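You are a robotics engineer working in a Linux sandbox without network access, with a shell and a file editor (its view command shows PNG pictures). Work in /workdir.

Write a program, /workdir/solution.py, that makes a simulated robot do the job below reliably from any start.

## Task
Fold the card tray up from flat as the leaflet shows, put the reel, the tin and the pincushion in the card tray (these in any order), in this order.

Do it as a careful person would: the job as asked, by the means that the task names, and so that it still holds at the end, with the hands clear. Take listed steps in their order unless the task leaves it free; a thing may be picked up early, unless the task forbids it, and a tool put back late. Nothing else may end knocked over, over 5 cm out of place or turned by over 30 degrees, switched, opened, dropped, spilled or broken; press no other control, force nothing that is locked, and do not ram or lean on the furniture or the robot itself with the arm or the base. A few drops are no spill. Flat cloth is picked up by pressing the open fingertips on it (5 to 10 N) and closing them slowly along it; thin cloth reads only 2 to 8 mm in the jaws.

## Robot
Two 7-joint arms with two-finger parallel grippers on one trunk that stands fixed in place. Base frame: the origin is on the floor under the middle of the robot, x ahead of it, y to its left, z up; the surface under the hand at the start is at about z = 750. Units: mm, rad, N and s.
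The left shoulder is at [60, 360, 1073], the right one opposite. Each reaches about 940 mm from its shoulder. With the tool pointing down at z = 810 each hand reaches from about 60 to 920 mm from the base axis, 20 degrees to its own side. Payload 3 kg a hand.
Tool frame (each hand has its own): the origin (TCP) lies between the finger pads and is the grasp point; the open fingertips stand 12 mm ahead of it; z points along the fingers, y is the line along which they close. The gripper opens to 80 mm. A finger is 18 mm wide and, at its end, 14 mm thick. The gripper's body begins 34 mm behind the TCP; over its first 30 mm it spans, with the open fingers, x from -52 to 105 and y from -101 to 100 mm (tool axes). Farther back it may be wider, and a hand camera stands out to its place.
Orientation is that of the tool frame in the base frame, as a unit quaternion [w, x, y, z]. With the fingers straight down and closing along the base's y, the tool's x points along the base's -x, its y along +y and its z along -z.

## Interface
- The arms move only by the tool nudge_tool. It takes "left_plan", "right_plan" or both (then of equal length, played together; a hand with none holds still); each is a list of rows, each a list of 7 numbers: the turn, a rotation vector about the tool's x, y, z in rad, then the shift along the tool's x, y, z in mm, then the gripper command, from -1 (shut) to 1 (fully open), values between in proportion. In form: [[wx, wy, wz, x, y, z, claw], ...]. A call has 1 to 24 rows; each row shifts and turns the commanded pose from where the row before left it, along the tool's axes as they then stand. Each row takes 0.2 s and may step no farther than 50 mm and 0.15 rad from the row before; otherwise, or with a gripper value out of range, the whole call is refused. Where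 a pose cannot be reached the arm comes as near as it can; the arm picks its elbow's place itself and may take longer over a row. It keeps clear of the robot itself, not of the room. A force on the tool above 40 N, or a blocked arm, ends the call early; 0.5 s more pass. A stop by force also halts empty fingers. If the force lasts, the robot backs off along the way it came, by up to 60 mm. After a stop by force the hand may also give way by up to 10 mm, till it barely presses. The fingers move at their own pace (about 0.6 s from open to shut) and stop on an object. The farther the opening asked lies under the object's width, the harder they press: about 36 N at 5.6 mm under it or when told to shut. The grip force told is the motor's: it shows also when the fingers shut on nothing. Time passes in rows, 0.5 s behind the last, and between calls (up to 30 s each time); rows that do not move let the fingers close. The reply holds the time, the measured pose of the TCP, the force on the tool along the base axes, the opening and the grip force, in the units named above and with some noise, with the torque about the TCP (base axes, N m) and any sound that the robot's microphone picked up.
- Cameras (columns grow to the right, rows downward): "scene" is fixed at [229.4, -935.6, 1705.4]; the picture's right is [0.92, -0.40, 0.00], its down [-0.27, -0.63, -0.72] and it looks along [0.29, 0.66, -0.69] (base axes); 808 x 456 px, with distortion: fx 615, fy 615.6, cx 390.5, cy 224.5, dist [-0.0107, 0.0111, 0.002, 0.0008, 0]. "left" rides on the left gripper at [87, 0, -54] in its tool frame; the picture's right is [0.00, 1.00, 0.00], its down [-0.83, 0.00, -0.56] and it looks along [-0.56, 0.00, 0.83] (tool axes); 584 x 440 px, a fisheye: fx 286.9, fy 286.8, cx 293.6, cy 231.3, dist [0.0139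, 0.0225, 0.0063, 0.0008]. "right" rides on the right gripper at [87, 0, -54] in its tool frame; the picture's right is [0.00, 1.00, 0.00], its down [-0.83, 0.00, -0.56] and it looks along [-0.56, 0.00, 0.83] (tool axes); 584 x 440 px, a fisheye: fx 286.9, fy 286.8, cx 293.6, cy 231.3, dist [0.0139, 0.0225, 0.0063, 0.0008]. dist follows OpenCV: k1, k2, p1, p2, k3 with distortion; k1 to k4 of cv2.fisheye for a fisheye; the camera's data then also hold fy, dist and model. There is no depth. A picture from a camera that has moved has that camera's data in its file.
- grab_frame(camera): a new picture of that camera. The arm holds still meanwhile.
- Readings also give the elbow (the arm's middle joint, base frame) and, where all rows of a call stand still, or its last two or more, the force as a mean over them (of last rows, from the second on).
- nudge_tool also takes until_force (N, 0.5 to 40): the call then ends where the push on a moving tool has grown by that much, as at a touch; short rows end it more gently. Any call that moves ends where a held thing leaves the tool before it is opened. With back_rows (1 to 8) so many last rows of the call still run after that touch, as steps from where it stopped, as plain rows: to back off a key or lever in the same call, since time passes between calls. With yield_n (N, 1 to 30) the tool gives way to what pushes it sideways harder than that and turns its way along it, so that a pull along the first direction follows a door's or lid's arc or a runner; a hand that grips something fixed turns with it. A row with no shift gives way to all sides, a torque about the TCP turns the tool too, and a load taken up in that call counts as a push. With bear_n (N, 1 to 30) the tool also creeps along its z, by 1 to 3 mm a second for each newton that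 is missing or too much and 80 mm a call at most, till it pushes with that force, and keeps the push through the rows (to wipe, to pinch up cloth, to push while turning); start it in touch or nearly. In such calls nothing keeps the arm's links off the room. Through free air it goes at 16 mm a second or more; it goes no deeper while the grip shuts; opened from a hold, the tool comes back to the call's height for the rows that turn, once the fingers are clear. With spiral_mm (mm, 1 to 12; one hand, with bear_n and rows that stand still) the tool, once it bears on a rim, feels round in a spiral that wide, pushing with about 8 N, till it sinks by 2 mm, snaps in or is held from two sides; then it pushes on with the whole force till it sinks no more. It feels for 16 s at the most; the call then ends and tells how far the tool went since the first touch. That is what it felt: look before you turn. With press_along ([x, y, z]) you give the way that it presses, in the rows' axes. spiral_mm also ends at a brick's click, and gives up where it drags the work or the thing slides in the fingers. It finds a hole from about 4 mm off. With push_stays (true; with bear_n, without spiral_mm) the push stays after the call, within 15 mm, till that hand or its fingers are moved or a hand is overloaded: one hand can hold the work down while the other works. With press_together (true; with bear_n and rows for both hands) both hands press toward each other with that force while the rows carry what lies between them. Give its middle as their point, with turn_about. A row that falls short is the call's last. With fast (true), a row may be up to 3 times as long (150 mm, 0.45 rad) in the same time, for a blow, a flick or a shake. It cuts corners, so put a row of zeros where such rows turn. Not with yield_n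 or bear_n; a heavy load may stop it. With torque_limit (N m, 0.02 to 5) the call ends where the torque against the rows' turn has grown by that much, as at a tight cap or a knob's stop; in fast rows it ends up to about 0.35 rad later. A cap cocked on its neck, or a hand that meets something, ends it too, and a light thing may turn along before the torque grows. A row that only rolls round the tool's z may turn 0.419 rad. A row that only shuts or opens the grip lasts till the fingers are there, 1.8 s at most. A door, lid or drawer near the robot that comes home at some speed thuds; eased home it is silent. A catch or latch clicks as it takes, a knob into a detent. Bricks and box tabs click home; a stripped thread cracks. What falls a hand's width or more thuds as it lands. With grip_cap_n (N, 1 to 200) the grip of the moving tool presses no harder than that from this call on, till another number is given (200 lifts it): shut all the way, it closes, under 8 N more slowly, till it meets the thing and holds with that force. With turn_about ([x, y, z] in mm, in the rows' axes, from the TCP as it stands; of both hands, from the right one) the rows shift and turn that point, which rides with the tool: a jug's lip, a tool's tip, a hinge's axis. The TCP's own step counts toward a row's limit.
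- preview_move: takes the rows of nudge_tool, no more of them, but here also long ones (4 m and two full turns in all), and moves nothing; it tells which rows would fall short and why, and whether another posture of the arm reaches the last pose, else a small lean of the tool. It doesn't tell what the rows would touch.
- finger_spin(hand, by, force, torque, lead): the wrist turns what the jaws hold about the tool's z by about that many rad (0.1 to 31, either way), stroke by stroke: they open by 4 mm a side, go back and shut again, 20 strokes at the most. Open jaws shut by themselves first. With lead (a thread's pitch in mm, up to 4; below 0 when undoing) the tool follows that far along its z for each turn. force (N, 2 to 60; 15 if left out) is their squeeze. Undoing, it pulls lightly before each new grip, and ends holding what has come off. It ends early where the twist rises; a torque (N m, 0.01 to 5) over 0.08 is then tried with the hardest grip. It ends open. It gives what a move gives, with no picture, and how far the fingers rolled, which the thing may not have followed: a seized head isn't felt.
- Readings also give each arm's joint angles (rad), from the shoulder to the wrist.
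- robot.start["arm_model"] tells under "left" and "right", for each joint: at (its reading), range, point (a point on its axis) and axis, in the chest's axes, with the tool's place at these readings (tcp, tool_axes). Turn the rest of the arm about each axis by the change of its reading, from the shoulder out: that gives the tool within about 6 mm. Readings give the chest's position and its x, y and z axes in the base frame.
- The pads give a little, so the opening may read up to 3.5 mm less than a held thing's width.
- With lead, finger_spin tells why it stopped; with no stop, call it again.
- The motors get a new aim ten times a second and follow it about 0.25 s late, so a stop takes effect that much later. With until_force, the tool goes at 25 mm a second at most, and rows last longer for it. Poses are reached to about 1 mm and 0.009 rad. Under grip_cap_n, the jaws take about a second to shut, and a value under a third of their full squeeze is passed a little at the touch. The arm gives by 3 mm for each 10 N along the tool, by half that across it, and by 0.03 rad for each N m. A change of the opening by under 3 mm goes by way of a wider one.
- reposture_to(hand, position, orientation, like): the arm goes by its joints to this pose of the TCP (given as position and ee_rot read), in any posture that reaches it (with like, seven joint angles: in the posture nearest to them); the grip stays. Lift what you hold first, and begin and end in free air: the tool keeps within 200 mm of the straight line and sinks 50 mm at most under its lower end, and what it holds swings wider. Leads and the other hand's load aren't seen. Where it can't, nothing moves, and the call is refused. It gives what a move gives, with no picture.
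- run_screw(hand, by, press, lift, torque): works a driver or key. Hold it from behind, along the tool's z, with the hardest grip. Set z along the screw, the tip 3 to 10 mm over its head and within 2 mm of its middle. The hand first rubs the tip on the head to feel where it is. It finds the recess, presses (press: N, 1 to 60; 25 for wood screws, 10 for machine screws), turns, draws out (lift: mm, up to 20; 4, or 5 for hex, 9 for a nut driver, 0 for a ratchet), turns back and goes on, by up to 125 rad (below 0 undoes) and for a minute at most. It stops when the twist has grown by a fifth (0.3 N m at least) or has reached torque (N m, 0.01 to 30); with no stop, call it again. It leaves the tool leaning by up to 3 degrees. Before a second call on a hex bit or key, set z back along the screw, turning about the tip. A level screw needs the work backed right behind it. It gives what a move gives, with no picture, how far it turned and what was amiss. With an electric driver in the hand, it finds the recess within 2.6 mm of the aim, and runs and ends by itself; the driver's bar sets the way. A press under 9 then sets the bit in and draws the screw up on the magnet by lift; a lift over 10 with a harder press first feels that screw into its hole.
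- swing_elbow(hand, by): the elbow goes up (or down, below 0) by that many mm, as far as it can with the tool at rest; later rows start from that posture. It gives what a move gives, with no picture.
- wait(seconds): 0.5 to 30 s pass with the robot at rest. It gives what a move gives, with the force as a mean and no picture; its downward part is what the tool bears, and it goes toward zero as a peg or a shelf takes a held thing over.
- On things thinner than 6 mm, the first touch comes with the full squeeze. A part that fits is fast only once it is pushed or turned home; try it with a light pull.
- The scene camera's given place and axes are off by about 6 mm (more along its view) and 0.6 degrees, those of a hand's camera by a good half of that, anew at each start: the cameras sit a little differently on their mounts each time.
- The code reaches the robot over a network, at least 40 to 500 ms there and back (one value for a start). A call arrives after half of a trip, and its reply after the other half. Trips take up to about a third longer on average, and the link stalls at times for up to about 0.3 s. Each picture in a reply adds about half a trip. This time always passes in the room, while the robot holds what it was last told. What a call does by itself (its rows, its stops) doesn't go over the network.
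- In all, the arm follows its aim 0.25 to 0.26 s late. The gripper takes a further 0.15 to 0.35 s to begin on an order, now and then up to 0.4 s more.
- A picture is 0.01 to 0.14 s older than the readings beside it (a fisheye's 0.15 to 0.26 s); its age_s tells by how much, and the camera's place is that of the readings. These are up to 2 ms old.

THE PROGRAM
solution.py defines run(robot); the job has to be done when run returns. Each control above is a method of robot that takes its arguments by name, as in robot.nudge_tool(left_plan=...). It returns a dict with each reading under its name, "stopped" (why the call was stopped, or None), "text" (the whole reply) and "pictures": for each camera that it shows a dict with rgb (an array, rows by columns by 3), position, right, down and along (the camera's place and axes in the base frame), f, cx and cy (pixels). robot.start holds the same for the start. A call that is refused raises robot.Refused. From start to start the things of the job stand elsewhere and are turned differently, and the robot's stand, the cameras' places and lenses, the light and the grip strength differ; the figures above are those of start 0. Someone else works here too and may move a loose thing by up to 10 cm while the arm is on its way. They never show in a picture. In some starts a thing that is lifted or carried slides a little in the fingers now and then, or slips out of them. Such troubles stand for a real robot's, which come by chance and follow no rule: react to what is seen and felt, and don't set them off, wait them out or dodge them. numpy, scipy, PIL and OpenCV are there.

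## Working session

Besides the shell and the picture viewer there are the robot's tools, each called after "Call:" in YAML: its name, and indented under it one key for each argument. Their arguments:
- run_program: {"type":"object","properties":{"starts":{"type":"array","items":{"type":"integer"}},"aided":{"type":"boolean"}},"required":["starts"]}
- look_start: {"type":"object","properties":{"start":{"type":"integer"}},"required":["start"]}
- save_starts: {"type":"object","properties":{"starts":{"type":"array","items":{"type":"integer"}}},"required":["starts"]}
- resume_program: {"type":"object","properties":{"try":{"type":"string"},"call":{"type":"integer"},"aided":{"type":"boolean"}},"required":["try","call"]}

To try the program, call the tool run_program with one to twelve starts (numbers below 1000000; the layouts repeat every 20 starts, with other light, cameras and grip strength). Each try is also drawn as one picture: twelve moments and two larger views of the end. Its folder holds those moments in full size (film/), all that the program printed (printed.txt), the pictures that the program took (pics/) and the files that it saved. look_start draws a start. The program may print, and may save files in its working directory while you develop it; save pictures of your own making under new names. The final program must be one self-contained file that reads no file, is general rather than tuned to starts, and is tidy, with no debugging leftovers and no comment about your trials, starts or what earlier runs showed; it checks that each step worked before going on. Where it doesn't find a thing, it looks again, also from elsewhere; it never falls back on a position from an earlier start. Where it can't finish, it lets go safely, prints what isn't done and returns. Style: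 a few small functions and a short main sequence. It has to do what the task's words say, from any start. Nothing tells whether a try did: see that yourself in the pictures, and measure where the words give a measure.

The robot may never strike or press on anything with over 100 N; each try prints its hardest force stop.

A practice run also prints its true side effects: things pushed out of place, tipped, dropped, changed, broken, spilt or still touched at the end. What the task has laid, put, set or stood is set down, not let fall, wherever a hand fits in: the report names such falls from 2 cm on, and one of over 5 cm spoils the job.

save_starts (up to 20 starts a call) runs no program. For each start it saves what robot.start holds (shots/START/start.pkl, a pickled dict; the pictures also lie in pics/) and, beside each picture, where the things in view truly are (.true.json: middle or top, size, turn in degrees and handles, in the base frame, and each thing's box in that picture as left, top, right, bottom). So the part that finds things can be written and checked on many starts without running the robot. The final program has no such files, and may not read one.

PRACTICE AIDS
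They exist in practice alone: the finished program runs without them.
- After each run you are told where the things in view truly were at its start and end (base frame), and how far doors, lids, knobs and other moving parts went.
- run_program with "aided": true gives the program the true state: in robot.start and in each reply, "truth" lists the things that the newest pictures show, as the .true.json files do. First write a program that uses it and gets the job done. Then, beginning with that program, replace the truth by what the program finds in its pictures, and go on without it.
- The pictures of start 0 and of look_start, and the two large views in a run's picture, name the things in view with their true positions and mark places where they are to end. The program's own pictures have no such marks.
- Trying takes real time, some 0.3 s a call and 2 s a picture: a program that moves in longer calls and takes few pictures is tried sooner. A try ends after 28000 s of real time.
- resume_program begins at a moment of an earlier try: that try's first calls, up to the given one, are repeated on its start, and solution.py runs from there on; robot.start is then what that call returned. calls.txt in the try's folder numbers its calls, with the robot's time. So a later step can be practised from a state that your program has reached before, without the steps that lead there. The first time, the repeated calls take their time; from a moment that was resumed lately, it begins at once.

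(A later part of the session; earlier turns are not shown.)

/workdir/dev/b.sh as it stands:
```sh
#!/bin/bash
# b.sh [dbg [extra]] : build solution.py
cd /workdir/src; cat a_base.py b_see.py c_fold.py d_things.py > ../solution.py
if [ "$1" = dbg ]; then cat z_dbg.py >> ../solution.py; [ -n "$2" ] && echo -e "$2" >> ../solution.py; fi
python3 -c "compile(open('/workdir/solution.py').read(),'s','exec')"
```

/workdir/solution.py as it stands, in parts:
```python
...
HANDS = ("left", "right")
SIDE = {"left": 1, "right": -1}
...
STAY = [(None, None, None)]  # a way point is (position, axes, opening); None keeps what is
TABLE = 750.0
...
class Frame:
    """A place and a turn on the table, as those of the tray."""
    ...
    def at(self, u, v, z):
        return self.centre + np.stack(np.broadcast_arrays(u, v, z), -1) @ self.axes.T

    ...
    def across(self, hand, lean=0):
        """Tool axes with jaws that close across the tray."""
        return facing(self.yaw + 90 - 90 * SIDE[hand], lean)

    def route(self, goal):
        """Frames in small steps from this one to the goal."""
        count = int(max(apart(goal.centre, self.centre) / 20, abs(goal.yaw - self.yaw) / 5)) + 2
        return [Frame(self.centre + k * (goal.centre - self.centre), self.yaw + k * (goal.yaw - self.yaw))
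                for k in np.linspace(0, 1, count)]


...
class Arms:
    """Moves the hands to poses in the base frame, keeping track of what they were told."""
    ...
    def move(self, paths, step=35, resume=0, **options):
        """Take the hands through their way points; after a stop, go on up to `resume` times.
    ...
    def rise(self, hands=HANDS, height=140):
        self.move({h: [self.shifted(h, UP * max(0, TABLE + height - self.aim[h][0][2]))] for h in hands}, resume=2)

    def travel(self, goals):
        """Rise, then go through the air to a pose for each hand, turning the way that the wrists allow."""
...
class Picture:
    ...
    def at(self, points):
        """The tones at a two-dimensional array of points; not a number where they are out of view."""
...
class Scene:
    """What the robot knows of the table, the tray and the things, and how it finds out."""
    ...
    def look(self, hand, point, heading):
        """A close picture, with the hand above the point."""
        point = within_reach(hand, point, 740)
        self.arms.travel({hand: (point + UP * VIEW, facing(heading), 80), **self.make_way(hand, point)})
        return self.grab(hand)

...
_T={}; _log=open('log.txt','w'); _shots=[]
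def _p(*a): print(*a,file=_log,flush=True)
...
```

View /workdir/pics/v.png

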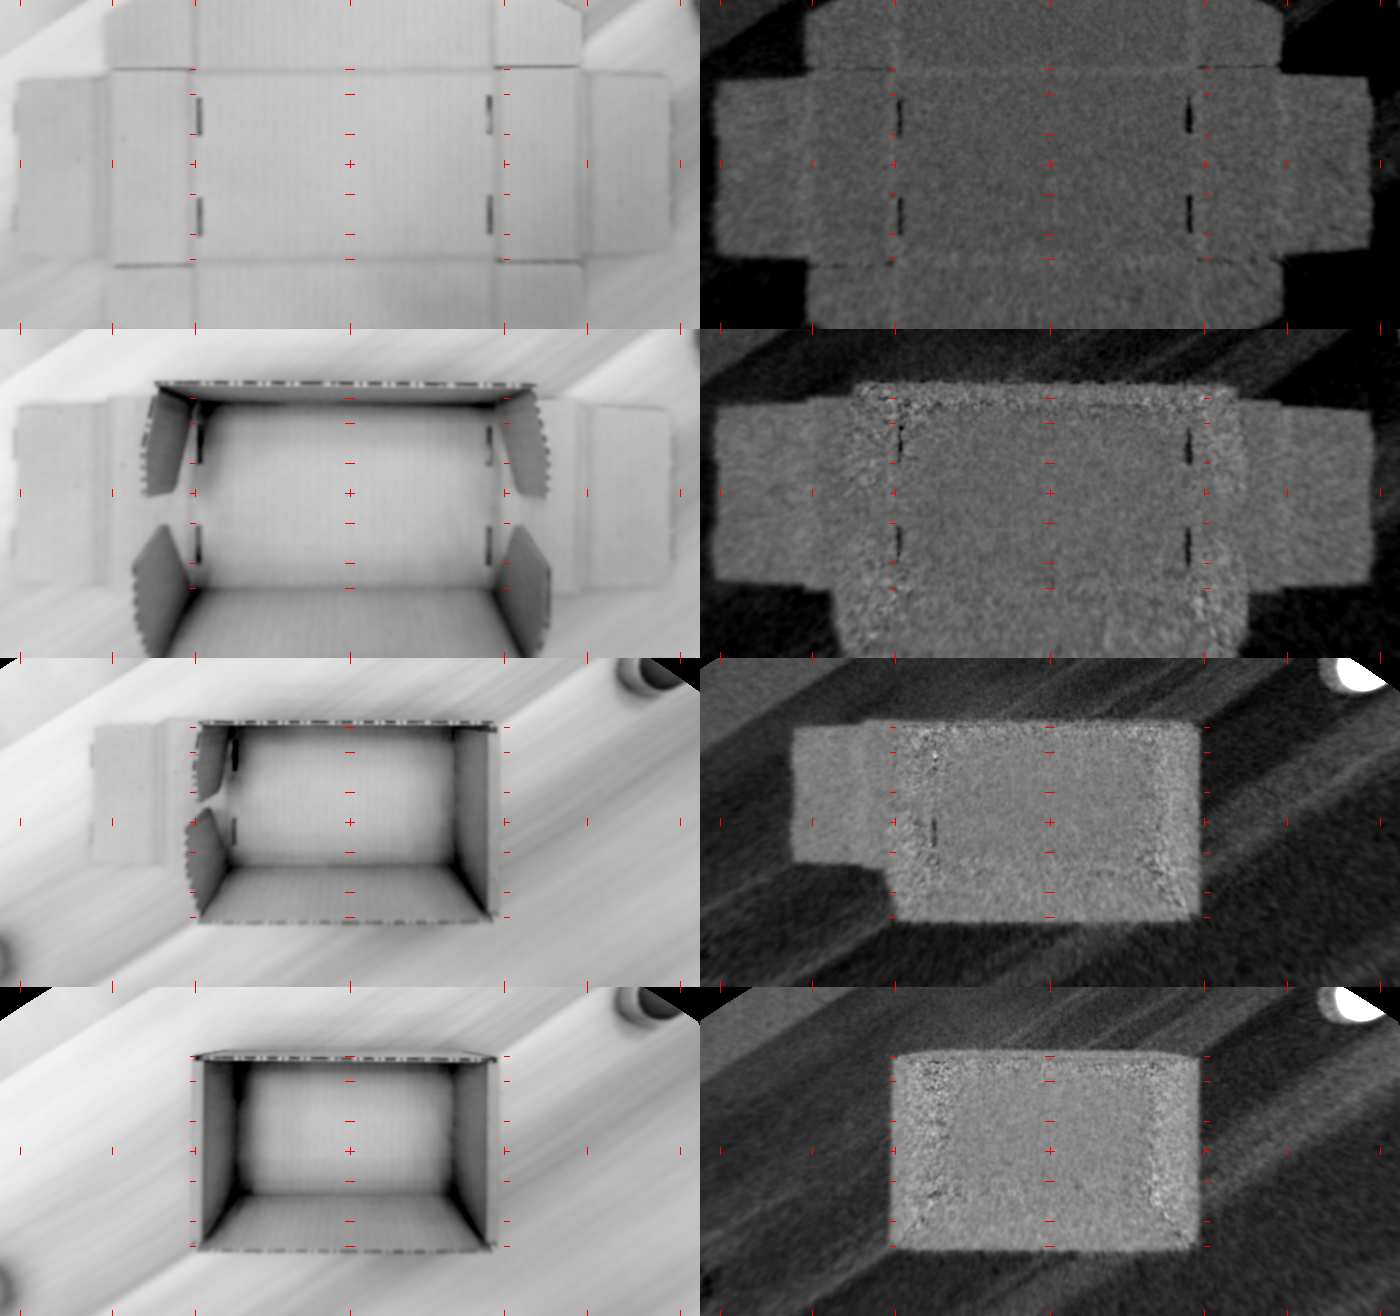

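```bash
cd /workdir && awk '/===== slide_blank/{f=1} /===== crease/{f=0} f' runs/043_start0/log.txt | cut -c1-260; echo; awk '/===== put_in \[.pinc/{f=1} f' runs/043_start0/log.txt | cut -c1-260
```

```text
===== slide_blank [] t 21.8 {'reel': array([ 582., -408.]), 'tin': array([ 496., -374.]), 'pincushion': array([594., 280.])} [550.   0.] 55
18 travel<look  l* p[  0.6  -1.2 202. ] F[0.8 0.5 0.6] w80.2 | r* p[-358.4  -10.1  228.5] F[-0.5  0.5 -0.3] w79.7 
19 grab<look  l* p[  1.   -1.2 202.2] F[-0.4  0.   1. ] w80.2 | r p[-358.2  -10.3  228.6] F[-0.1  0.6 -0.1] w79.7 
20 LOOK left 
   FIT 15 [560.9 -30.9] 78.4 [55 41 39 36]  err [-3.1  0.5] 0.4
21 travel<slide_blank  l* p[192.   87.5 143.4] F[1.2 0.8 0. ] w0.0 | r* p[-188.    90.3  140. ] F[ 0.9 -0.4  0.3] w0.1 
22 slide_blank<fold_tray  l* p[180.7  89.1  66.8] F[0.2 0.1 0.4] w0.0 | r* p[-181.2   90.1   65.7] F[-0.4  0.6  0.4] w0.1 
23 lower<slide_blank {'until_force': 8} l* p[185.3  90.7  15.5] F[ 0.6 -0.6 -0.1] w0.0 | r* p[-180.2   88.6   17.8] F[ 0.3  0.2 -0.1] w0.1 
24 touch_table<slide_blank {'until_force': 2} l* p[184.9  90.8  12.7] F[ 0.8  0.6 -0.2] w0.0 | r p[-180.2   88.6   18. ] F[-0.6  0.2 -0.3] w0.1 
25 touch_table<slide_blank {'until_force': 2} l p[184.9  91.6  12.6] F[-0.6 -0.7  0.3] w0.0 | r* p[-179.9   88.3   12.7] F[ 0.9 -0.4 -0.2] w0.1 
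26 clamp<slide_blank {'bear_n': 6.0} l* p[174.6  91.7  12.6] F[-0.1  0.1 -0.4] w0.0 | r p[-179.9   88.3   12.8] F[-0.9  0.2  0.7] w0.1 
27 clamp<slide_blank {'bear_n': 6.0} l* p[170.2  91.7  12.6] F[5.1 0.  1. ] w0.0 | r p[-181.3   88.5   12.6] F[-5.2  0.9  0.2] w0.1 
28 slide_blank<fold_tray {'bear_n': 6, 'press_together': True} l* p[164.9  91.3  19.7] F[-0.3 -0.3 -0.2] w0.0 | r* p[-177.2   88.2   19.9] F[ 0.6 -0.3  0.1] w0.1 
29 slide_blank<fold_tray  l* p[192.3  89.4 140. ] F[ 0.1  0.1 -0.8] w0.0 | r* p[-193.6   90.4  138.7] F[ 0.   0.1 -0.4] w0.1 
30 travel<look  l* p[  1.4   2.  201.3] F[ 0.7 -0.1 -0.4] w79.6 | r* p[-313.9 -160.6  229. ] F[ 0.3 -0.1 -0.2] w0.1 
31 grab<look  l* p[  1.7   2.1 201.4] F[ 0.6 -0.5 -0.3] w79.6 | r p[-313.8 -160.4  229.1] F[0.3 0.2 0.3] w0.1 
32 LOOK left 
   FIT 15 [552.3 -17.2] 61.1 [ 6 53 38 22]  err [-2.7  0.4] -1.9
   CHEAT
   TROUBLE the blank has not come along
33 let_go<fold_tray {'grip_cap_n': 200} l* p[ 13.5  12.1 201.4] F[-0.1  0.2  0.4] w79.6 | r* p[-321.6 -104.8  229.1] F[ 0.  -0.7 -0.8] w0.1 
34 rise<let_go  l* p[ 13.5  12.1 201.4] F[ 0.3  0.3 -0.4] w79.6 | r* p[-321.5 -104.8  229.1] F[-0.7 -0.   0.7] w0.1 
35 travel<look  l* p[ -0.7  -0.  199.9] F[-0.8 -1.2 -0.2] w79.6 | r p[-321.5 -104.7  229.2] F[-0.4 -0.1  0.3] w0.1 
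36 grab<look  l* p[ -0.7   0.1 199.9] F[-0.  -0.6 -0.2] w79.6 | r p[-321.4 -104.6  229.3] F[0.2 0.2 0.2] w0.1 
37 LOOK left 
   FIT 15 [552.1 -17.3] 63.4 [47 44 42 44]  err [-2.9  0.7] 0.4
38 travel<slide_blank  l* p[188.   89.1 138.7] F[-0.1 -1.7 -0.4] w0.3 | r* p[-187.8   89.1  141. ] F[-0.4 -1.  -0.4] w0.1 
39 slide_blank<fold_tray  l* p[182.3  91.7  61.9] F[ 0.4 -0.5 -1.4] w0.3 | r* p[-179.2   89.3   66.7] F[ 0.4 -0.4 -0.1] w0.1 
40 lower<slide_blank {'until_force': 8} l* p[181.7  87.8  21.2] F[0.  0.  0.9] w0.3 | r* p[-184.8   89.7   17.8] F[ 0.8  0.5 -0.6] w0.1 
41 touch_table<slide_blank {'until_force': 2} l* p[181.6  88.   12.7] F[-0.5  0.3 -0.4] w0.3 | r p[-184.7   89.8   17.8] F[-0.2  0.1  0.1] w0.1 
42 touch_table<slide_blank {'until_force': 2} l p[182.1  88.   12.7] F[-0.4  0.3 -0.5] w0.3 | r* p[-184.7   90.3   12.7] F[-1.1  1.   0. ] w0.1 
43 clamp<slide_blank {'bear_n': 6.0} l* p[171.1  88.   12.9] F[ 0.9 -0.7  0.3] w0.3 | r p[-184.7   90.2   12.7] F[ 1.  -0.2  0.6] w0.1 
44 clamp<slide_blank {'bear_n': 6.0} l* p[165.4  88.   12.9] F[ 4.7 -0.1  0.9] w0.3 | r p[-186.3   90.    12.7] F[-4.3 -0.3  1.1] w0.1 
45 slide_blank<fold_tray {'bear_n': 6, 'press_together': True} l* p[163.4  87.7  19.8] F[-0.2 -0.   0.6] w0.3 | r* p[-183.7   90.6   20.1] F[ 0.9 -0.8 -0.6] w0.1 
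46 slide_blank<fold_tray  l* p[192.2  89.7 139.1] F[ 0.4 -0.4 -0.4] w0.3 | r* p[-191.9   89.5  140.3] F[ 0.2 -0.5  0. ] w0.1 
47 travel<look  l* p[ -0.2  -0.5 200.2] F[0.2 0.9 0.3] w80.1 | r* p[-316.2 -156.8  230.9] F[-0.   0.6  0.2] w0.1 
48 grab<look  l* p[ -0.5  -0.8 200.1] F[-0.3 -0.5 -0.3] w80.1 | r p[-315.7 -156.9  231. ] F[-0.  -0.1  0.4] w0.1 
49 LOOK left 
   FIT 15 [549.8 -12.7] 56.4 [34 39 47 47]  err [-2.1 -3.5] 0.4

===== put_in ['pincushion'] t 557.0 {'reel': array([547.5, -10.5]), 'tin': array([517.8, -58.2]), 'pincushion': array([594., 280.])}
289 travel<look  l* p[  0.6  -4.4 203.4] F[ 0.3 -0.4 -0.7] w80.0 | r* p[-325.9 -143.5  231.1] F[0.5 0.2 0.3] w80.0 
290 grab<look  l* p[  0.9  -4.  203. ] F[ 0.6 -0.9 -0.2] w80.0 | r p[-325.8 -143.9  230.7] F[-0.5 -0.3  0.1] w80.0 
291 LOOK left BW=90 FW=85 LBE=89? LFE=89 LIW=92 LOW=89 LWT=86 RBE=89 RFE=89 RIW=91 ROW=89 RWT=88
   FIT 15 [555.2  -9.4] 57.6 [11 16  0 10]  err [ 3.3 -4.1] -0.4
   CHEAT
292 travel<look  l* p[267.9 117.8 199.6] F[ 0.4 -1.   0.4] w80.0 | r p[-326.  -144.2  230.7] F[ 0.1 -0.1  0.3] w80.0 
293 grab<look  l* p[267.5 117.6 199.6] F[-1.1  0.7 -0.6] w80.0 | r p[-325.8 -144.2  230.8] F[-0.6  0.1 -0.4] w80.0 
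294 LOOK left BW=90 FW=85? LBE=89 LFE=89 LIW=92 LOW=89 LWT=86 RBE=89 RFE=89 RIW=91 ROW=89 RWT=88
295 travel<pick_up  l* p[270.  118.5 121.7] F[-0.9  0.5 -0.5] w80.0 | r p[-325.8 -144.2  230.7] F[ 0.3 -0.9 -0.4] w80.0 
296 grab<pick_up  l* p[270.  118.5 121.9] F[ 1.1  0.1 -0.7] w80.0 | r p[-325.8 -144.2  230.8] F[-0.2 -0.1 -0.2] w80.0 
297 LOOK left BW=90 FW=85 LBE=89? LFE=89 LIW=92 LOW=89 LWT=86 RBE=89 RFE=89 RIW=91 ROW=89 RWT=88
298 pick_up<put_in  l* p[273.4 116.6  69.2] F[ 0.1  0.1 -0.4] w80.0 | r p[-325.8 -144.2  230.7] F[ 0.4 -0.2  0.4] w80.0 
299 lower<pick_up {'until_force': 8} l* p[273.7 116.6  27.6] F[-0.3 -0.3  0.4] w80.0 | r p[-325.9 -144.1  230.8] F[-0.2  0.3  0.2] w80.0 
300 pick_up<put_in  l* p[273.7 116.6  27.6] F[0.1 0.3 0.2] w0.1 | r p[-325.8 -144.2  230.7] F[-1.  -0.9 -0.4] w80.0 
   TROUBLE the pincushion is not in the jaws
301 let_go<<module> {'grip_cap_n': 200} l* p[273.8 116.5  27.6] F[0. 0. 1.] w0.1 | r* p[-325.8 -144.2  230.8] F[ 0.7 -1.   0.1] w80.0 
302 rise<let_go  l* p[273.3 118.5 140.9] F[0.1 1.1 0.1] w0.1 | r* p[-325.7 -144.2  230.7] F[0.  0.5 0.4] w80.0 
303 travel<look  l* p[  3.3   1.2 202.2] F[ 0.1 -0.   0.6] w80.1 | r p[-325.9 -144.1  230.8] F[ 0.7 -0.4 -0.3] w80.0 
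304 grab<look  l* p[  2.3   1.  202.2] F[-0.6  0.4  0.4] w80.1 | r p[-325.7 -144.1  230.8] F[ 0.4  0.1 -0.5] w80.0 
305 LOOK left BW=90 FW=85 LBE=89? LFE=89 LIW=92 LOW=89 LWT=86 RBE=89 RFE=89 RIW=91 ROW=89 RWT=88
   FIT 15 [555.2  -9.4] 57.6 [10 18  0 12]  err [ 3.3 -4.1] -0.4
   CHEAT
306 travel<look  l* p[267.8 118.9 198. ] F[ 0.4  0.7 -0.6] w80.1 | r p[-326.  -143.9  230.9] F[ 1.   0.9 -0.1] w80.0 
307 grab<look  l* p[267.6 118.1 198.2] F[ 0.1  0.3 -0.2] w80.1 | r p[-325.5 -143.9  230.7] F[ 0.1  0.1 -0.2] w80.0 
308 LOOK left BW=90 FW=85? LBE=89 LFE=89 LIW=92 LOW=89 LWT=86 RBE=89 RFE=89 RIW=91 ROW=89 RWT=88
309 travel<look  l* p[228.6 140.3 198.8] F[ 0.6 -0.1  0.1] w80.1 | r p[-325.6 -143.9  230.7] F[-0.2 -0.5 -0.3] w80.0 
310 grab<look  l* p[228.8 140.1 199. ] F[0.  0.4 0. ] w80.1 | r p[-325.8 -143.9  230.7] F[ 0.6  0.4 -0.3] w80.0 
311 LOOK left BW=90 FW=85? LBE=89 LFE=89 LIW=92 LOW=89 LWT=86 RBE=89 RFE=89 RIW=91 ROW=89 RWT=88
312 travel<pick_up  l* p[226.4 143.5 126.1] F[-0.1  0.4  1.2] w80.1 | r p[-325.8 -143.9  230.8] F[-0.4 -0.  -0.5] w80.0 
313 grab<pick_up  l* p[226.3 143.3 126.3] F[-0.1  0.5 -0.5] w80.1 | r p[-325.8 -143.9  230.7] F[-0.9  0.   0.6] w80.0 
314 LOOK left BW=90 FW=85 LBE=89? LFE=89 LIW=92 LOW=89 LWT=86 RBE=89 RFE=89 RIW=91 ROW=89 RWT=88
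315 pick_up<put_in  l* p[227.5 142.2  70.8] F[-0.5  0.2 -0.1] w80.1 | r p[-325.9 -144.   230.8] F[ 0.3 -0.9  0.5] w80.0 
316 lower<pick_up {'until_force': 8} l* p[224.  145.4  27.5] F[-0.1 -0.1  0.5] w80.1 | r p[-325.8 -143.9  230.7] F[0.  0.1 0.1] w80.0 
317 pick_up<put_in  l* p[223.9 145.5  27.6] F[ 0.5  0.4 -0.9] w45.2 | r p[-325.8 -143.9  230.7] F[ 0.3  0.8 -0.9] w80.0 
318 pick_up<put_in  l* p[224.1 146.   42.7] F[ 0.6  0.7 -0.2] w45.2 | r p[-325.8 -144.   230.7] F[ 0.8 -0.3 -0.9] w80.0 
319 put_in<<module>  l* p[224.1 146.   42.8] F[ 0.1  0.2 -0.8] w45.2 | r p[-325.8 -143.9  230.7] F[-0.3 -0.1  0. ] w80.0 
320 carry<put_in  l* p[ 57.3  -0.3 108.4] F[ 0.   0.5 -1.1] w45.2 | r p[-325.9 -143.9  230.7] F[ 0.8  0.  -0.1] w80.0 
321 set_down<put_in {'until_force': 3} l* p[57.3  1.2 39.5] F[-0.4  0.  -0.7] w45.2 | r p[-325.8 -143.9  230.7] F[-0.3 -0.2  0.8] w80.0 
322 set_down<put_in {'until_force': 3} l* p[57.8 -0.9 30.2] F[0.1 0.4 0.1] w45.2 | r p[-325.8 -143.9  230.7] F[-0.1 -0.2 -0.6] w80.0 
323 set_down<put_in  l* p[57.9  0.1 30.5] F[ 0.2 -0.8  0.1] w59.4 | r p[-325.8 -143.8  230.7] F[ 0.4 -0.3  0.3] w80.0 
324 rise<set_down  l* p[ 57.5  -2.4 139.7] F[0. 0. 0.] w59.4 | r p[-325.7 -144.   230.7] F[0.3 0.4 0.5] w80.0 
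325 travel<look  l* p[ 58.6   0.3 200. ] F[ 0.5 -0.8  0.3] w79.7 | r p[-325.8 -143.9  230.7] F[-0.1 -0.3 -0.6] w80.0 
326 grab<look  l* p[ 58.5   0.7 199.9] F[-0.6 -0.1  0.3] w79.7 | r p[-325.8 -143.9  230.7] F[0.  0.  0.3] w80.0 
327 LOOK left BW=90 FW=85 LBE=89? LFE=89 LIW=92 LOW=89 LWT=86 RBE=89 RFE=89 RIW=91 ROW=89 RWT=88
328 rise<<module>  l* p[ 58.7   0.8 219. ] F[-0.3  0.3  0.8] w79.7 | r* p[-325.9 -144.1  230.6] F[0.2 0.1 0.5] w80.0 
```

```bash
cd /workdir && grep -n "def slide" -A42 dev/ops2_ok.py; grep -n "def slide" -A42 dev/ops2.py | diff - <(grep -n "def slide" -A42 dev/ops2_ok.py) | head; sed -n '26,29p' runs/043_start0/calls.txt | cut -c1-300; grep -l -i slide dev/*.py; for r in runs/0{0,1,2,3,4}*; do grep -l -i "slid" $r/printed.txt; done 2>/dev/null
```

```text
26 38.6 s nudge_tool
27 40.3 s nudge_tool
28 42.6 s nudge_tool
29 45.0 s nudge_tool
runs/043_start0/printed.txt
```

```bash
cd /workdir && grep -n -i "drag\|def " dev/ops.py dev/ops2_ok.py dev/lib.py | cut -c1-150 | head -90; grep -n -i "drag" dev/e*.py | head
```

```text
dev/ops.py:3:def reframe(b,*cams):
dev/ops.py:6:def sd(a): return np.sin(np.radians(a))
dev/ops.py:7:def cd(a): return np.cos(np.radians(a))
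dev/ops.py:8:def side(h): return 1 if h=='left' else -1
dev/ops.py:9:def other(h): return 'right' if h=='left' else 'left'
dev/ops.py:10:def across(F,h): return F.down(-90*side(h))
dev/ops.py:11:def up(b,h,z=130):
dev/ops.py:13:def lean(F,h,d): return rot(F.v,d*side(h))@across(F,h)
dev/ops.py:14:def press_at(b,h,u,v,n=24,l=8):
dev/ops.py:18:def swing(b,h,out,r,a0,a1,P,seg=25,tag=''):
dev/ops.py:27:def bear(b,h,d,P,n=5):
dev/ops.py:29:def table_touch(b,h):
dev/ops.py:31:def lift_wall(b,h,s,U,P=12):
dev/ops.py:39:def bend_wall(b,h,s,U,P=5):
dev/ops.py:49:def fold_ear(b,h,s,r=42):
dev/ops.py:51:    def arc(a):
dev/ops.py:60:def pry(b,h,s,U,A=32,G=13,N=20):
dev/ops.py:66:    def pose(a):
dev/ops2_ok.py:5:def reframe(b,*cams):
dev/ops2_ok.py:8:def sd(a): return np.sin(np.radians(a))
dev/ops2_ok.py:9:def cd(a): return np.cos(np.radians(a))
dev/ops2_ok.py:10:def side(h): return 1 if h=='left' else -1
dev/ops2_ok.py:11:def other(h): return 'right' if h=='left' else 'left'
dev/ops2_ok.py:12:def wall(h): return -side(h)*SIGMA[0]
dev/ops2_ok.py:13:def facing(x,lean=0):
dev/ops2_ok.py:17:def along(F,h,lean=0): return facing(wall(h)*F.v,lean)
dev/ops2_ok.py:18:def across(F,h,lean=0): return facing(side(h)*F.u,lean)
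dev/ops2_ok.py:19:def up(b,h,z=130):
dev/ops2_ok.py:21:def both(b,f,**kw): return b.move(**{h:f(h) for h in SIDES},**kw)
dev/ops2_ok.py:22:def touch(b,h,z=TIP-3):
dev/ops2_ok.py:25:def tipat(F,h,v,z,lean,u=0):
dev/ops2_ok.py:28:def press(b,P,d):
dev/ops2_ok.py:34:def squeeze(b,P,lean,flat):
dev/ops2_ok.py:39:def carry(b,G):
dev/ops2_ok.py:49:def crease(b,stages,lean):
dev/ops2_ok.py:56:def wall_pose(F,h,a):
dev/ops2_ok.py:60:def overbend(b,h,standing):
dev/ops2_ok.py:67:def hold(b,h,U=65,N=14):
dev/ops2_ok.py:72:def letgo(b,h):
dev/ops2_ok.py:74:def finger(F,h,u,v,z,lean=0):
dev/ops2_ok.py:76:def fold_ear(b,h,s,r=42):
dev/ops2_ok.py:78:    def arc(a):
dev/ops2_ok.py:85:def jaw(F,h,u,z,w,lead=True):
dev/ops2_ok.py:88:def lift_flap(b,h):
dev/ops2_ok.py:99:def pads(F,h,A,B):
dev/ops2_ok.py:105:def onflap(beta,r): return np.array([104-r*sd(beta)+1.4*cd(beta),65+r*cd(beta)+1.4*sd(beta)])
dev/ops2_ok.py:106:def brace(b,h):
dev/ops2_ok.py:114:def go(b,h,tag,*w,**k):
dev/ops2_ok.py:121:def raise_flap(b,h):
dev/ops2_ok.py:124:    def raise_(a):
dev/ops2_ok.py:130:def tuck(b,h):
dev/lib.py:5:def quat2R(q): return Rot.from_quat([q[1],q[2],q[3],q[0]]).as_matrix()
dev/lib.py:6:def R2quat(R):
dev/lib.py:8:def rot(axis,deg): 
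dev/lib.py:11:def down(deg): return rot([0,0,1],deg)@DOWN
dev/lib.py:15:    def __init__(s,robot):
dev/lib.py:20:    def sync(s,h):
dev/lib.py:22:    def take(s,rep):
dev/lib.py:29:    def rows(s,h,way,step,turn):
dev/lib.py:38:    def move(s,left=None,right=None,step=35,turn=0.14,**kw):
dev/lib.py:77:    def pos(s,h): return np.array(s.last[h+'_position'])
dev/lib.py:78:    def force(s,h): return np.array(s.last[h+'_contact_force'])
dev/lib.py:79:    def say(s,tag=''):
dev/lib.py:82:    def look(s,c): return s.take(s.r.grab_frame(camera=c))['pictures'][c]
dev/lib.py:83:    def angles(s,*cams):
dev/lib.py:89:    def one(s,h,tag=''):
dev/lib.py:91:    def hold(s,h,n=15):
dev/lib.py:95:    def __init__(s,c,yaw,z=750.):
dev/lib.py:98:    def __call__(s,u,v,z): return s.c+s.R@np.array([u,v,z],float)
dev/lib.py:99:    def loc(s,p): return s.R.T@(np.asarray(p)-s.c)
dev/lib.py:100:    def down(s,deg=0): return down(s.yaw-90+deg)
```

```bash
cd /workdir && sed -n 20,56p dev/ops2_ok.py; for r in runs/0*; do if grep -q -i "carr" $r/printed.txt 2>/dev/null; then echo $r; grep -i -B3 -A4 "carr" $r/printed.txt | cut -c1-220 | head -14; fi; done | head -70
```

```text
    p=b.p[h].copy(); p[2]=750+z; b.move(**{h:[(p,None)]})
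def both(b,f,**kw): return b.move(**{h:f(h) for h in SIDES},**kw)
def touch(b,h,z=TIP-3):
    p=b.p[h].copy(); p[2]=750+z
    b.move(**{h:[(p,None)]},step=1,until_force=2); return b.pos(h)[2]-750
def tipat(F,h,v,z,lean,u=0):
    """TCP pose which puts the inner corner of the fingertips at v,z"""
    R=along(F,h,lean); return (F(side(h)*u,wall(h)*v,z)-R@np.array([-9,0,TIP]),R)
def press(b,P,d):
    for n in np.linspace(0,P,int(np.ceil(P/9))+1)[1:]:
        for k in range(3):
            r=b.move(left=H*5,bear_n=float(n),press_along=[float(x) for x in b.R['left'].T@d]) if n<10 else both(b,lambda h:H*5,bear_n=float(n),press_together=True)
            if not r['stopped'] and -b.force('left')@d>n*0.6: break
    b.say('pressed')
def squeeze(b,P,lean,flat):
    F=b.F
    both(b,lambda h:[tipat(F,h,130,14,lean),tipat(F,h,130,5 if flat else 2,lean)]+H,step=15)
    if flat: print([float(round(touch(b,h),1)) for h in SIDES])
    press(b,P,F.v)
def carry(b,G):
    F=b.F
    at=lambda K,h,u,z:(K(side(h)*u,90,z),across(K,h,-2))
    both(b,lambda h:[at(F,h,190,150)+(0,),at(F,h,181,40)]); both(b,lambda h:[at(F,h,181,18)]+H,step=12)
    print([float(round(touch(b,h),1)) for h in SIDES]); press(b,6,-F.u)
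    n=int(max(np.linalg.norm(G.c-F.c)/20,abs(G.yaw-F.yaw)/5))+1
    Fs=[Frame(F.c+(G.c-F.c)*k/n,F.yaw+(G.yaw-F.yaw)*k/n) for k in range(n+1)]
    both(b,lambda h:[(K(*F.loc(b.p[h]))+Z*7,across(K,h,-2)) for K in Fs]+H*2,bear_n=6,press_together=True); b.F=F=G; b.say('carried')
    both(b,lambda h:[at(F,h,186,20),at(F,h,190,150)],step=20); b.angles('left','right')
    both(b,lambda h:[(F(side(h)*90,wall(h)*140,140),along(F,h),80),tipat(F,h,130,40,0)])
def crease(b,stages,lean):
    F=b.F
    squeeze(b,stages[0][0],lean,len(stages)==1); z0=0
    inward=lambda z:58.5-np.sqrt(58.5**2-z*z)
    for P,z1 in stages:
        both(b,lambda h:[(b.p[h]+Z*(z-z0)-F.v*wall(h)*(inward(z)-inward(z0)),None) for z in np.arange(z0+2,z1+1,2)]+H,bear_n=P,press_together=True); b.say('lift'); z0=z1
    both(b,lambda h:[(b.p[h]+F.v*wall(h)*(8+inward(z0))-Z*z0*0.55,None),tipat(F,h,138,20,0)],step=8); b.angles('left','right')
def wall_pose(F,h,a):
runs/019_start0
[np.float64(12.799999999999955), np.float64(12.700000000000045)]
pressed l p[ 42.5 131.6  12.9] e[0. 0. 0.] r0.6 F[ 3.5 13.8  5.1] w80.1 | r p[ -45.4 -132.8   14.2] e[0. 0. 0.] r0.6 F[ -4.6 -11.6  -0.2] w79.7
carried l p[ 43.4 130.7  21.8] e[0. 0. 0.] r1.0 F[ 3.2 14.  -0.7] w80.0 | r p[ -45.3 -133.    26.4] e[0. 0. 0.] r0.8 F[ -3.1 -12.3  -0.9] w79.7
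   tray [-1.7 -1.  12. ] 59.0 1 
lift l p[ 33.9 101.   42.4] e[0. 0. 0.] r0.2 F[-0.2 -0.6  0.3] w80.3 | r p[ -35.  -101.3   42.3] e[0. 0. 0.] r0.2 F[-1.  -0.2  0.8] w79.7
   tray [ -3.5 -24.    1. ] 60.0 0 BW=5 FW=8
   tray [ -4.4 -24.5   1. ] 60.0 0 BW=5 FW=7
runs/020_start0
[12.7, 12.6]
pressed l p[ 41.4 131.2  13.1] e[0.7 2.3 0.4] r0.6 F[ 3.7 14.7  6.3] w79.9 | r p[ -43.  -133.3   14.2] e[-1.5 -1.6  1.6] r0.6 F[ -2.7 -12.6   0. ] w79.7
carried l p[ 41.4 130.3  13.4] e[ 0.9  2.  -3.4] r0.9 F[ 2.2 14.1  0. ] w79.8 | r p[ -43.1 -133.4   18.1] e[-1.5 -1.7  1.5] r0.6 F[ -2.7 -13.2  -0.2] w79.6
   tray [-0.5  0.9  1. ] 59.0 0 
[12.8, 12.7]
pressed l p[ -0.4 132.1  12.9] e[-0.7  5.3 -0.1] r1.4 F[-0.9 33.1 12.1] w79.9 | r p[  -2.4 -132.3   16. ] e[-2.4 -4.   3.4] r1.1 F[ -0.6 -26.2   0. ] w79.7
lift l p[ -0.  126.1  34.8] e[-0.3  4.3 -2.3] r1.4 F[-0.  26.8  5.6] w79.9 | r p[  -1.8 -126.3   43. ] e[-1.8 -3.1  6.6] r1.1 F[ -0.7 -21.8   5.6] w79.7
runs/021_start0
[12.7, 12.6]
pressed l p[ 41.4 131.2  13.1] e[0.7 2.3 0.4] r0.6 F[ 3.7 14.7  6.3] w79.9 | r p[ -43.  -133.3   14.2] e[-1.5 -1.6  1.6] r0.6 F[ -2.7 -12.6   0. ] w79.7
carried l p[ 41.5 130.4  14. ] e[ 0.9  2.  -2.8] r0.8 F[ 2.  13.7  0.1] w79.8 | r p[ -42.8 -133.4   17.7] e[-1.3 -1.7  1.1] r0.6 F[ -2.5 -12.8  -0.2] w79.7
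   tray [-0.5  0.9  2. ] 59.0 0 
[12.7, 12.8]
  TEXT ['stopped in row 6 (left hand): the force on the tool passed its limit at 40 N (the readings are from after the stop); the commanded pose is now the measured one']
  stopped: stopped in row 6 (left hand): the force on the tool passed its limit at 40 N (the readings
runs/022_start0
[12.6, 12.6]
pressed l p[175.7  89.9  12.8] e[ 1.  -0.3  0.2] r0.2 F[ 6.5 -0.4 -0.2] w0.0 | r p[-175.5   90.8   12.5] e[-1.2  1.4 -0.1] r0.2 F[-8.   0.9  2.9] w0.1
carried l p[176.   91.1  19.2] e[ 1.   1.  -0.4] r0.5 F[ 6.3 -0.9  0.9] w0.0 | r p[-174.6   88.3   20.2] e[-0.9 -1.1  0.6] r0.4 F[-6.2  0.3  0.1] w0.1
   tray [ 1.6 -1.1  2. ] 126.0 0 
[12.9, 13.1]
pressed l p[   2.4 -132.5   15.4] e[ 2.2 -3.8  2.5] r1.0 F[  1.1 -24.3   0.3] w79.9 | r p[ -0.3 131.8  13. ] e[-0.7  4.6 -0.2] r1.3 F[-1.7 29.1 10.4] w79.9
lift l p[   1.9 -127.    42. ] e[ 1.8 -3.   5.3] r0.8 F[  1.8 -20.6   5.5] w79.9 | r p[  0.3 126.5  34.8] e[-0.1  3.5 -2.5] r1.4 F[ 0.  22.1  2.7] w79.9
runs/023_start0
[12.6, 12.6]
pressed l p[175.7  89.9  12.8] e[ 1.  -0.3  0.2] r0.2 F[ 6.5 -0.4 -0.2] w0.0 | r p[-175.5   90.8   12.5] e[-1.2  1.4 -0.1] r0.2 F[-8.   0.9  2.9] w0.1
carried l p[176.   91.1  19.2] e[ 1.   1.  -0.4] r0.5 F[ 6.3 -0.9  0.9] w0.0 | r p[-174.6   88.3   20.2] e[-0.9 -1.1  0.6] r0.4 F[-6.2  0.3  0.1] w0.1
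   tray [ 1.6 -1.1  2. ] 126.0 0 
[12.9, 13.1]
pressed l p[   2.4 -132.5   15.4] e[ 2.2 -3.8  2.5] r1.0 F[  1.1 -24.3   0.3] w79.9 | r p[ -0.3 131.8  13. ] e[-0.7  4.6 -0.2] r1.3 F[-1.7 29.1 10.4] w79.9
lift l p[   2.  -127.6   42.4] e[ 1.8 -3.3  5.5] r0.9 F[  2.2 -23.    6.9] w79.9 | r p[  0.  126.1  33.6] e[-0.4  3.9 -3.5] r1.6 F[-1.6 24.8  3.2] w79.9
runs/024_start0
[12.6, 12.6]
pressed l p[168.7  89.7  12.8] e[ 0.7 -0.4  0.2] r0.2 F[ 4.3 -0.  -1.1] w0.0 | r p[-182.6   90.6   12.4] e[-1.2  1.2 -0.2] r0.0 F[-4.6  0.3  1.3] w0.1
carried l p[168.2  92.   18.3] e[ 1.   1.8 -1.3] r0.5 F[ 6.7 -0.4  0.4] w0.0 | r p[-182.3   89.6   19.8] e[-1.2  0.1  0.2] r0.3 F[-7.6 -0.2  0.7] w0.1
   tray [-3.4 -1.3  1. ] 126.0 0 RBE=0
[13.0, 12.8]
pressed l p[  -0.1 -117.1   15.6] e[ 1.9 -4.1  2.6] r1.0 F[  0.6 -26.   -1. ] w80.0 | r p[  0.3 147.6  12.8] e[-0.1  2.8  0. ] r1.1 F[-0.1 20.3  8.2] w80.1
lift l p[  -0.6 -109.3   42.4] e[ 1.4 -3.4  5.5] r0.9 F[  2.3 -22.8   6.7] w80.0 | r p[  1.  143.9  33.6] e[ 0.6  4.3 -3.2] r1.6 F[ 0.2 27.3  3.5] w80.1
runs/025_start0
[12.6, 12.6]
pressed l p[168.7  89.7  12.8] e[ 0.7 -0.4  0.2] r0.2 F[ 4.3 -0.  -1.1] w0.0 | r p[-182.6   90.6   12.4] e[-1.2  1.2 -0.2] r0.0 F[-4.6  0.3  1.3] w0.1
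carried l p[168.4  92.1  18.4] e[ 1.   1.9 -1.2] r0.5 F[ 6.3 -0.   0.6] w0.0 | r p[-182.1   89.2   20.6] e[-1.1 -0.3  1. ] r0.2 F[-7.3  0.2  0.8] w0.1
   tray [-2.5 -1.9  1. ] 126.0 0 RBE=0
[12.8, 12.9]
pressed l p[   2.8 -121.4   14.6] e[ 2.3 -4.   1.8] r1.1 F[  0.5 -25.9  -0.4] w79.7 | r p[  0.8 143.   12.9] e[0.3 4.5 0.2] r1.1 F[-3.1 28.4  9.4] w80.0
lift l p[   2.2 -115.8   41.8] e[ 1.7 -3.5  5. ] r1.1 F[  2.9 -23.6   6.7] w79.7 | r p[  1.3 137.2  34.8] e[ 0.8  4.4 -1.9] r1.3 F[-0.2 27.3  3.7] w79.8
```

```bash
cd /workdir && cat > dev/x1.py <<'E'
def truth_tray(scene):
    scene.look('left',scene.tray.centre,scene.tray.yaw+90); t=_T['card tray']; scene.tray=Frame(t['centre'],t['yaw']); _p('TRAY',t['centre'],t['yaw']); return scene.tray
def drag(scene,spot,hands,U,N,step=35):
    arms=scene.arms; tray=truth_tray(scene); _p('===== drag',hands,U,N,spot.centre,spot.yaw)
    on=lambda f,h,z:(f.at(SIDE[h]*U,0,z),f.across(h),80)
    arms.travel({h:on(tray,h,130) for h in hands})
    arms.move({h:[on(tray,h,25)] for h in hands})
    arms.move({h:STAY*6 for h in hands},bear_n=N)
    z={h:arms.aim[h][0][2]-TABLE for h in hands}
    arms.move({h:[on(f,h,z[h]) for f in tray.route(spot)]+STAY*2 for h in hands},bear_n=N,step=step,resume=2)
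    scene.tray=spot
    arms.rise(hands)
    truth_tray(scene)
def _run0(robot):
    scene=Scene(Arms(robot)); t=_T['card tray']; scene.tray=Frame(t['centre'],t['yaw'])
    drag(scene,Frame((550,0),55),['left'],0,8)
    drag(scene,Frame((500,0),100),HANDS,95,6)
    drag(scene,Frame((580,-20),55),HANDS,140,6)
    drag(scene,Frame((500,20),125),HANDS,200,4)
E
dev/b.sh dbg; cat dev/x1.py >> solution.py
```

```text
(no output)
```

Call:
run_program:
  starts: [0]
  aided: true

```text
start 0: the program crashed; ended at 48 s after 32 calls; force stops 4, the hardest at 40 N; side effects: kit tray right side is still touched; picture: runs/044_start0/film.png
truly, at the start (base frame, mm): card tray middle [562.0, -28.0, 751.0], turned 78.0 degrees; reel middle [585.0, -404.0, 774.0], turned -109.0 degrees; card tray inside top [558.0, -28.0, 753.0], turned 78.0 degrees; tin middle [502.0, -370.0, 764.0], turned 116.0 degrees; pincushion middle [598.0, 286.0, 767.0], turned 129.0 degrees; card tray left inner wall middle [521.0, -226.0, 751.0], turned to 0.0 degrees (shut 90.0, open 0.0); card tray right wall top middle [597.0, 138.0, 751.0], turned to 0.0 degrees (shut 90.0, open 0.0); card tray right inner wall middle [603.0, 169.0, 751.0], turned to 0.0 degrees (shut 90.0, open 0.0); card tray right outer wall middle [590.0, 106.0, 751.0], turned to 0.0 degrees (shut 90.0, open 0.0); card tray right back ear middle [497.0, 123.0, 751.0], turned to 0.0 degrees (shut 90.0, open 0.0); card tray left wall top middle [528.0, -195.0, 751.0], turned to 0.0 degrees (shut 90.0, open 0.0); card tray left outer wall middle [534.0, -163.0, 751.0], turned to 0.0 degrees (shut 90.0, open 0.0); card tray left front ear middle [627.0, -179.0, 751.0], turned to 0.0 degrees (shut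 90.0, open 0.0); card tray right front ear middle [682.0, 84.0, 751.0], turned to 0.0 degrees (shut 90.0, open 0.0); card tray left back ear middle [443.0, -141.0, 751.0], turned to 0.0 degrees (shut 90.0, open 0.0); card tray back wall middle [468.0, -9.0, 751.0], turned to 0.0 degrees (shut 90.0, open 0.0)
truly, at the end (base frame, mm): card tray middle [555.0, -6.0, 752.0], turned 70.0 degrees; reel middle [585.0, -404.0, 774.0], turned -109.0 degrees; card tray inside top [551.0, -5.0, 753.0], turned 70.0 degrees; tin middle [502.0, -370.0, 764.0], turned 116.0 degrees; pincushion middle [598.0, 286.0, 767.0], turned 129.0 degrees; card tray left outer wall middle [509.0, -136.0, 751.0], turned to -0.0 degrees (shut 90.0, open 0.0); card tray left wall top middle [498.0, -166.0, 752.0], turned to 0.6 degrees (shut 90.0, open 0.0); card tray right outer wall middle [602.0, 123.0, 751.0], turned to 0.0 degrees (shut 90.0, open 0.0); card tray right wall top middle [613.0, 153.0, 752.0], turned to 0.9 degrees (shut 90.0, open 0.0); card tray right front ear middle [690.0, 88.0, 751.0], turned to -0.0 degrees (shut 90.0, open 0.0); card tray left inner wall middle [487.0, -196.0, 752.0], turned to 0.0 degrees (shut 90.0, open 0.0); card tray right inner wall middle [624.0, 183.0, 752.0], turned to 0.0 degrees (shut 90.0, open 0.0); card tray left front ear middle [598.0, -165.0, 752.0], turned to 0.1 degrees (shut 90.0, open 0.0); card tray left back ear middle [421.0, -101.0, 752.0], turned to 0.3 degrees (shut 90.0, open 0.0); card tray right back ear middle [512.0, 152.0, 752.0], turned to 0.3 degrees (shut 90.0, open 0.0); card tray front wall middle [645.0, -39.0, 751.0], turned to 0.0 degrees (shut 90.0, open 0.0)
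truly, parts that move: card tray left inner wall turns from 90 (shut) to 0 (open) degrees: 0 at the start, 0 to 0 on the way, 0 at the end; card tray right wall top turns from 90 (shut) to 0 (open) degrees: 0 at the start, 0 to 0.9 on the way, 0.9 at the end; card tray right inner wall turns from 90 (shut) to 0 (open) degrees: 0 at the start, 0 to 0 on the way, 0 at the end; card tray right outer wall turns from 90 (shut) to 0 (open) degrees: 0 at the start, 0 to 0 on the way, 0 at the end; card tray right back ear turns from 90 (shut) to 0 (open) degrees: 0 at the start, 0 to 0.3 on the way, 0.3 at the end; card tray left wall top turns from 90 (shut) to 0 (open) degrees: 0 at the start, 0 to 0.6 on the way, 0.6 at the end; card tray left outer wall turns from 90 (shut) to 0 (open) degrees: 0 at the start, 0 to 0 on the way, -0 at the end; card tray left front ear turns from 90 (shut) to 0 (open) degrees: 0 at the start, 0 to 0.1 on the way, 0.1 at the end
Traceback (most recent call last):
  File "solution.py", line 973, in run
    def run(robot): _run0(_Robot(robot))
                    ~~~~~^^^^^^^^^^^^^^^
  File "solution.py", line 991, in _run0
    drag(scene,Frame((580,-20),55),HANDS,140,6)
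    ~~~~^^^^^^^^^^^^^^^^^^^^^^^^^^^^^^^^^^^^^^^
  File "solution.py", line 983, in drag
    arms.move({h:[on(f,h,z[h]) for f in tray.route(spot)]+STAY*2 for h in hands},bear_n=N,step=step,resume=2)
    ~~~~~~~~~^^^^^^^^^^^^^^^^^^^^^^^^^^^^^^^^^^^^^^^^^^^^^^^^^^^^^^^^^^^^^^^^^^^^^^^^^^^^^^^^^^^^^^^^^^^^^^^^
  File "solution.py", line 220, in move
    return self.move({h: p[done:] for h, p in poses.items()}, step, resume - 1, **options)
           ~~~~~~~~~^^^^^^^^^^^^^^^^^^^^^^^^^^^^^^^^^^^^^^^^^^^^^^^^^^^^^^^^^^^^^^^^^^^^^^
  File "solution.py", line 220, in move
    return self.move({h: p[done:] for h, p in poses.items()}, step, resume - 1, **options)
           ~~~~~~~~~^^^^^^^^^^^^^^^^^^^^^^^^^^^^^^^^^^^^^^^^^^^^^^^^^^^^^^^^^^^^^^^^^^^^^^
  File "solution.py", line 216, in move
    expect(resume > 0, why)
    ~~~~~~^^^^^^^^^^^^^^^^^
  File "solution.py", line 41, in expect
    raise Trouble(otherwise)
<run_path>.Trouble: stopped in row 3 (left hand): the force on the tool passed its limit at 40 N (the readings are from after the stop); the commanded pose is now the measured one
```

```bash
cd /workdir && cut -c1-250 runs/044_start0/log.txt
```

```text
1 travel<look  l* p[  1.2  -0.3 198.8] F[-0.5  0.7  0.5] w80.2 | r* p[-356.   -12.6  229.3] F[-0.4  0.9  0.8] w79.7 
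2 grab<look  l* p[  1.5  -0.1 198.9] F[-0.7 -0.6 -0.2] w80.2 | r p[-355.6  -12.6  229.3] F[-0.5 -0.4 -0.1] w79.7 
3 LOOK left 
TRAY [562.0, -28.0, 751.0] 78.0
===== drag ['left'] 0 8 [550.   0. 750.] 55
4 travel<drag  l* p[  0.   -0.2 131.1] F[-0.8  1.5 -0.2] w80.2 | r p[-355.8  -12.5  229.4] F[0.2 0.2 0. ] w79.7 
5 drag<<module>  l* p[ 1.5 -0.3 25. ] F[ 0.4 -0.5  0.2] w80.2 | r p[-356.   -12.   229.8] F[ 0.1 -0.3  1. ] w79.7 
6 drag<<module> {'bear_n': 8} l* p[ 1.1 -0.9 15.2] F[1.7 1.9 9.5] w79.6 | r p[-355.9  -12.   229.9] F[-0.3  0.1 -0.1] w79.7 
7 drag<<module> {'bear_n': 8} l* p[24.8 17.2 15. ] F[-2.9  0.6  8.5] w79.6 | r p[-356.   -12.1  229.8] F[-0.2  0.2 -1.2] w79.7 
8 rise<drag  l* p[  2.4  -0.9 139.9] F[ 0.5 -0.3 -1.5] w80.0 | r p[-338.8 -176.2  229.7] F[-0.3 -1.   0.4] w79.7 
9 travel<look  l* p[ -0.5   1.7 198.8] F[-0.6  1.4 -0.2] w80.0 | r p[-338.9 -176.1  229.7] F[-0.  -0.1  0.9] w79.7 
10 grab<look  l* p[ -0.6   1.7 198.6] F[-0.  -0.5  0.4] w80.0 | r p[-338.9 -176.2  229.7] F[-0.8  0.1  0.4] w79.7 
11 LOOK left 
TRAY [560.0, -16.0, 751.0] 77.0
12 travel<look  l* p[ -1.3   1.5 197.8] F[ 0.6  0.  -0.6] w80.0 | r p[-366.8  -23.   229.7] F[ 0.1 -1.   0.2] w79.7 
13 grab<look  l* p[ -1.    1.4 198. ] F[-1.  -0.9  0.6] w80.0 | r p[-366.8  -23.   229.7] F[ 0.9 -0.3 -0.5] w79.7 
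14 LOOK left 
TRAY [560.0, -16.0, 751.0] 77.0
===== drag ('left', 'right') 95 6 [500.   0. 750.] 100
15 travel<drag  l* p[ 95.    1.4 130.7] F[ 0.3 -0.2 -0.2] w80.0 | r* p[-96.2   0.3 130.6] F[ 0.1 -0.2 -0.3] w79.7 
16 drag<<module>  l* p[98.3  1.7 24.6] F[-0.9  0.7 -0.1] w80.0 | r* p[-95.4   0.7  25.6] F[-1.  -0.3 -0.1] w79.7 
17 drag<<module> {'bear_n': 6} l* p[98.3  2.1 15.3] F[0.2 2.8 6.8] w80.0 | r* p[-95.6   0.7  15.2] F[-2.4  2.4  5.8] w79.7 
18 drag<<module> {'bear_n': 6} l* p[91.9 80.4 15.3] F[-0.3 -0.7  1.1] w80.0 | r* p[-89.4  20.3  15.5] F[ 0.7 -0.   0.2] w79.7 ['stopped in row 7 (left hand): the force on the tool passed its limit at 40 N (the readings are from after the stop); the c
19 drag<<module> {'bear_n': 6} l* p[90.5 97.  15.3] F[ 2.2 -2.7  8.7] w79.5 | r* p[-85.6  23.3  15.4] F[-2.3 -2.8  7. ] w79.6 
20 rise<drag  l* p[ 92.8   0.8 137.4] F[-0.2 -0.7 -0.5] w79.9 | r* p[-92.7  -0.4 137.7] F[-0.3 -0.  -0.8] w80.2 
21 travel<look  l* p[  1.8  -1.  202.3] F[ 0.1 -0.2  0.1] w79.9 | r* p[-349.1   62.9  229.7] F[ 0.6 -1.  -0.7] w80.2 
22 grab<look  l* p[  1.7  -0.9 202.5] F[ 0.8  0.3 -1. ] w79.9 | r p[-348.9   62.7  229.5] F[ 0.   0.8 -0.3] w80.2 
23 LOOK left 
TRAY [537.0, -6.0, 752.0] 86.0
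24 travel<look  l* p[  0.1   0.6 199.8] F[-0.3 -0.5  0.6] w79.9 | r p[-350.3   14.   229.5] F[ 0.1  0.8 -0.4] w80.2 
25 grab<look  l* p[  0.4   0.2 199.3] F[0.2 0.4 0.1] w79.9 | r p[-350.4   13.8  229.5] F[ 0.3  0.3 -0.2] w80.2 
26 LOOK left 
TRAY [537.0, -6.0, 752.0] 86.0
===== drag ('left', 'right') 140 6 [580. -20. 750.] 55
27 travel<drag  l* p[141.8  -0.3 130. ] F[-0.3  0.5 -0.7] w79.9 | r* p[-137.8   -1.2  130.1] F[0.3 0.  0.2] w80.2 
28 drag<<module>  l* p[138.3   0.1  24. ] F[ 0.  -0.2  0.8] w79.9 | r* p[-136.7   -1.5   26.6] F[-0.6 -0.1  0.1] w80.2 
29 drag<<module> {'bear_n': 6} l* p[138.   -0.3  15.2] F[1.2 1.5 6.1] w79.8 | r* p[-137.4   -1.5   15.1] F[-1.8  2.6  8.1] w80.1 
30 drag<<module> {'bear_n': 6} l* p[131.8 -39.8  15.5] F[1.3 0.9 2.6] w79.6 | r* p[-141.6   10.4   15.3] F[0.3 1.9 5.2] w80.1 ['stopped in row 5 (left hand): the force on the tool passed its limit at 40 N (the readings are from after the stop); the c
31 drag<<module> {'bear_n': 6} l* p[127.  -63.5  15.3] F[0.8 0.6 2.3] w79.8 | r* p[-139.8   14.6   15.2] F[ 0.3 -0.1  0.4] w80.2 ['stopped in row 3 (left hand): the force on the tool passed its limit at 40 N (the readings are from after the stop); th
32 drag<<module> {'bear_n': 6} l* p[119.6 -91.   15.1] F[-0.8  0.6  1. ] w79.9 | r* p[-136.1   21.1   15.8] F[0.9 1.2 0.2] w80.2 ['stopped in row 3 (left hand): the force on the tool passed its limit at 40 N (the readings are from after the stop); th
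   TROUBLE stopped in row 3 (left hand): the force on the tool passed its limit at 40 N (the readings are from after the stop); the commanded pose is now the measured one
```

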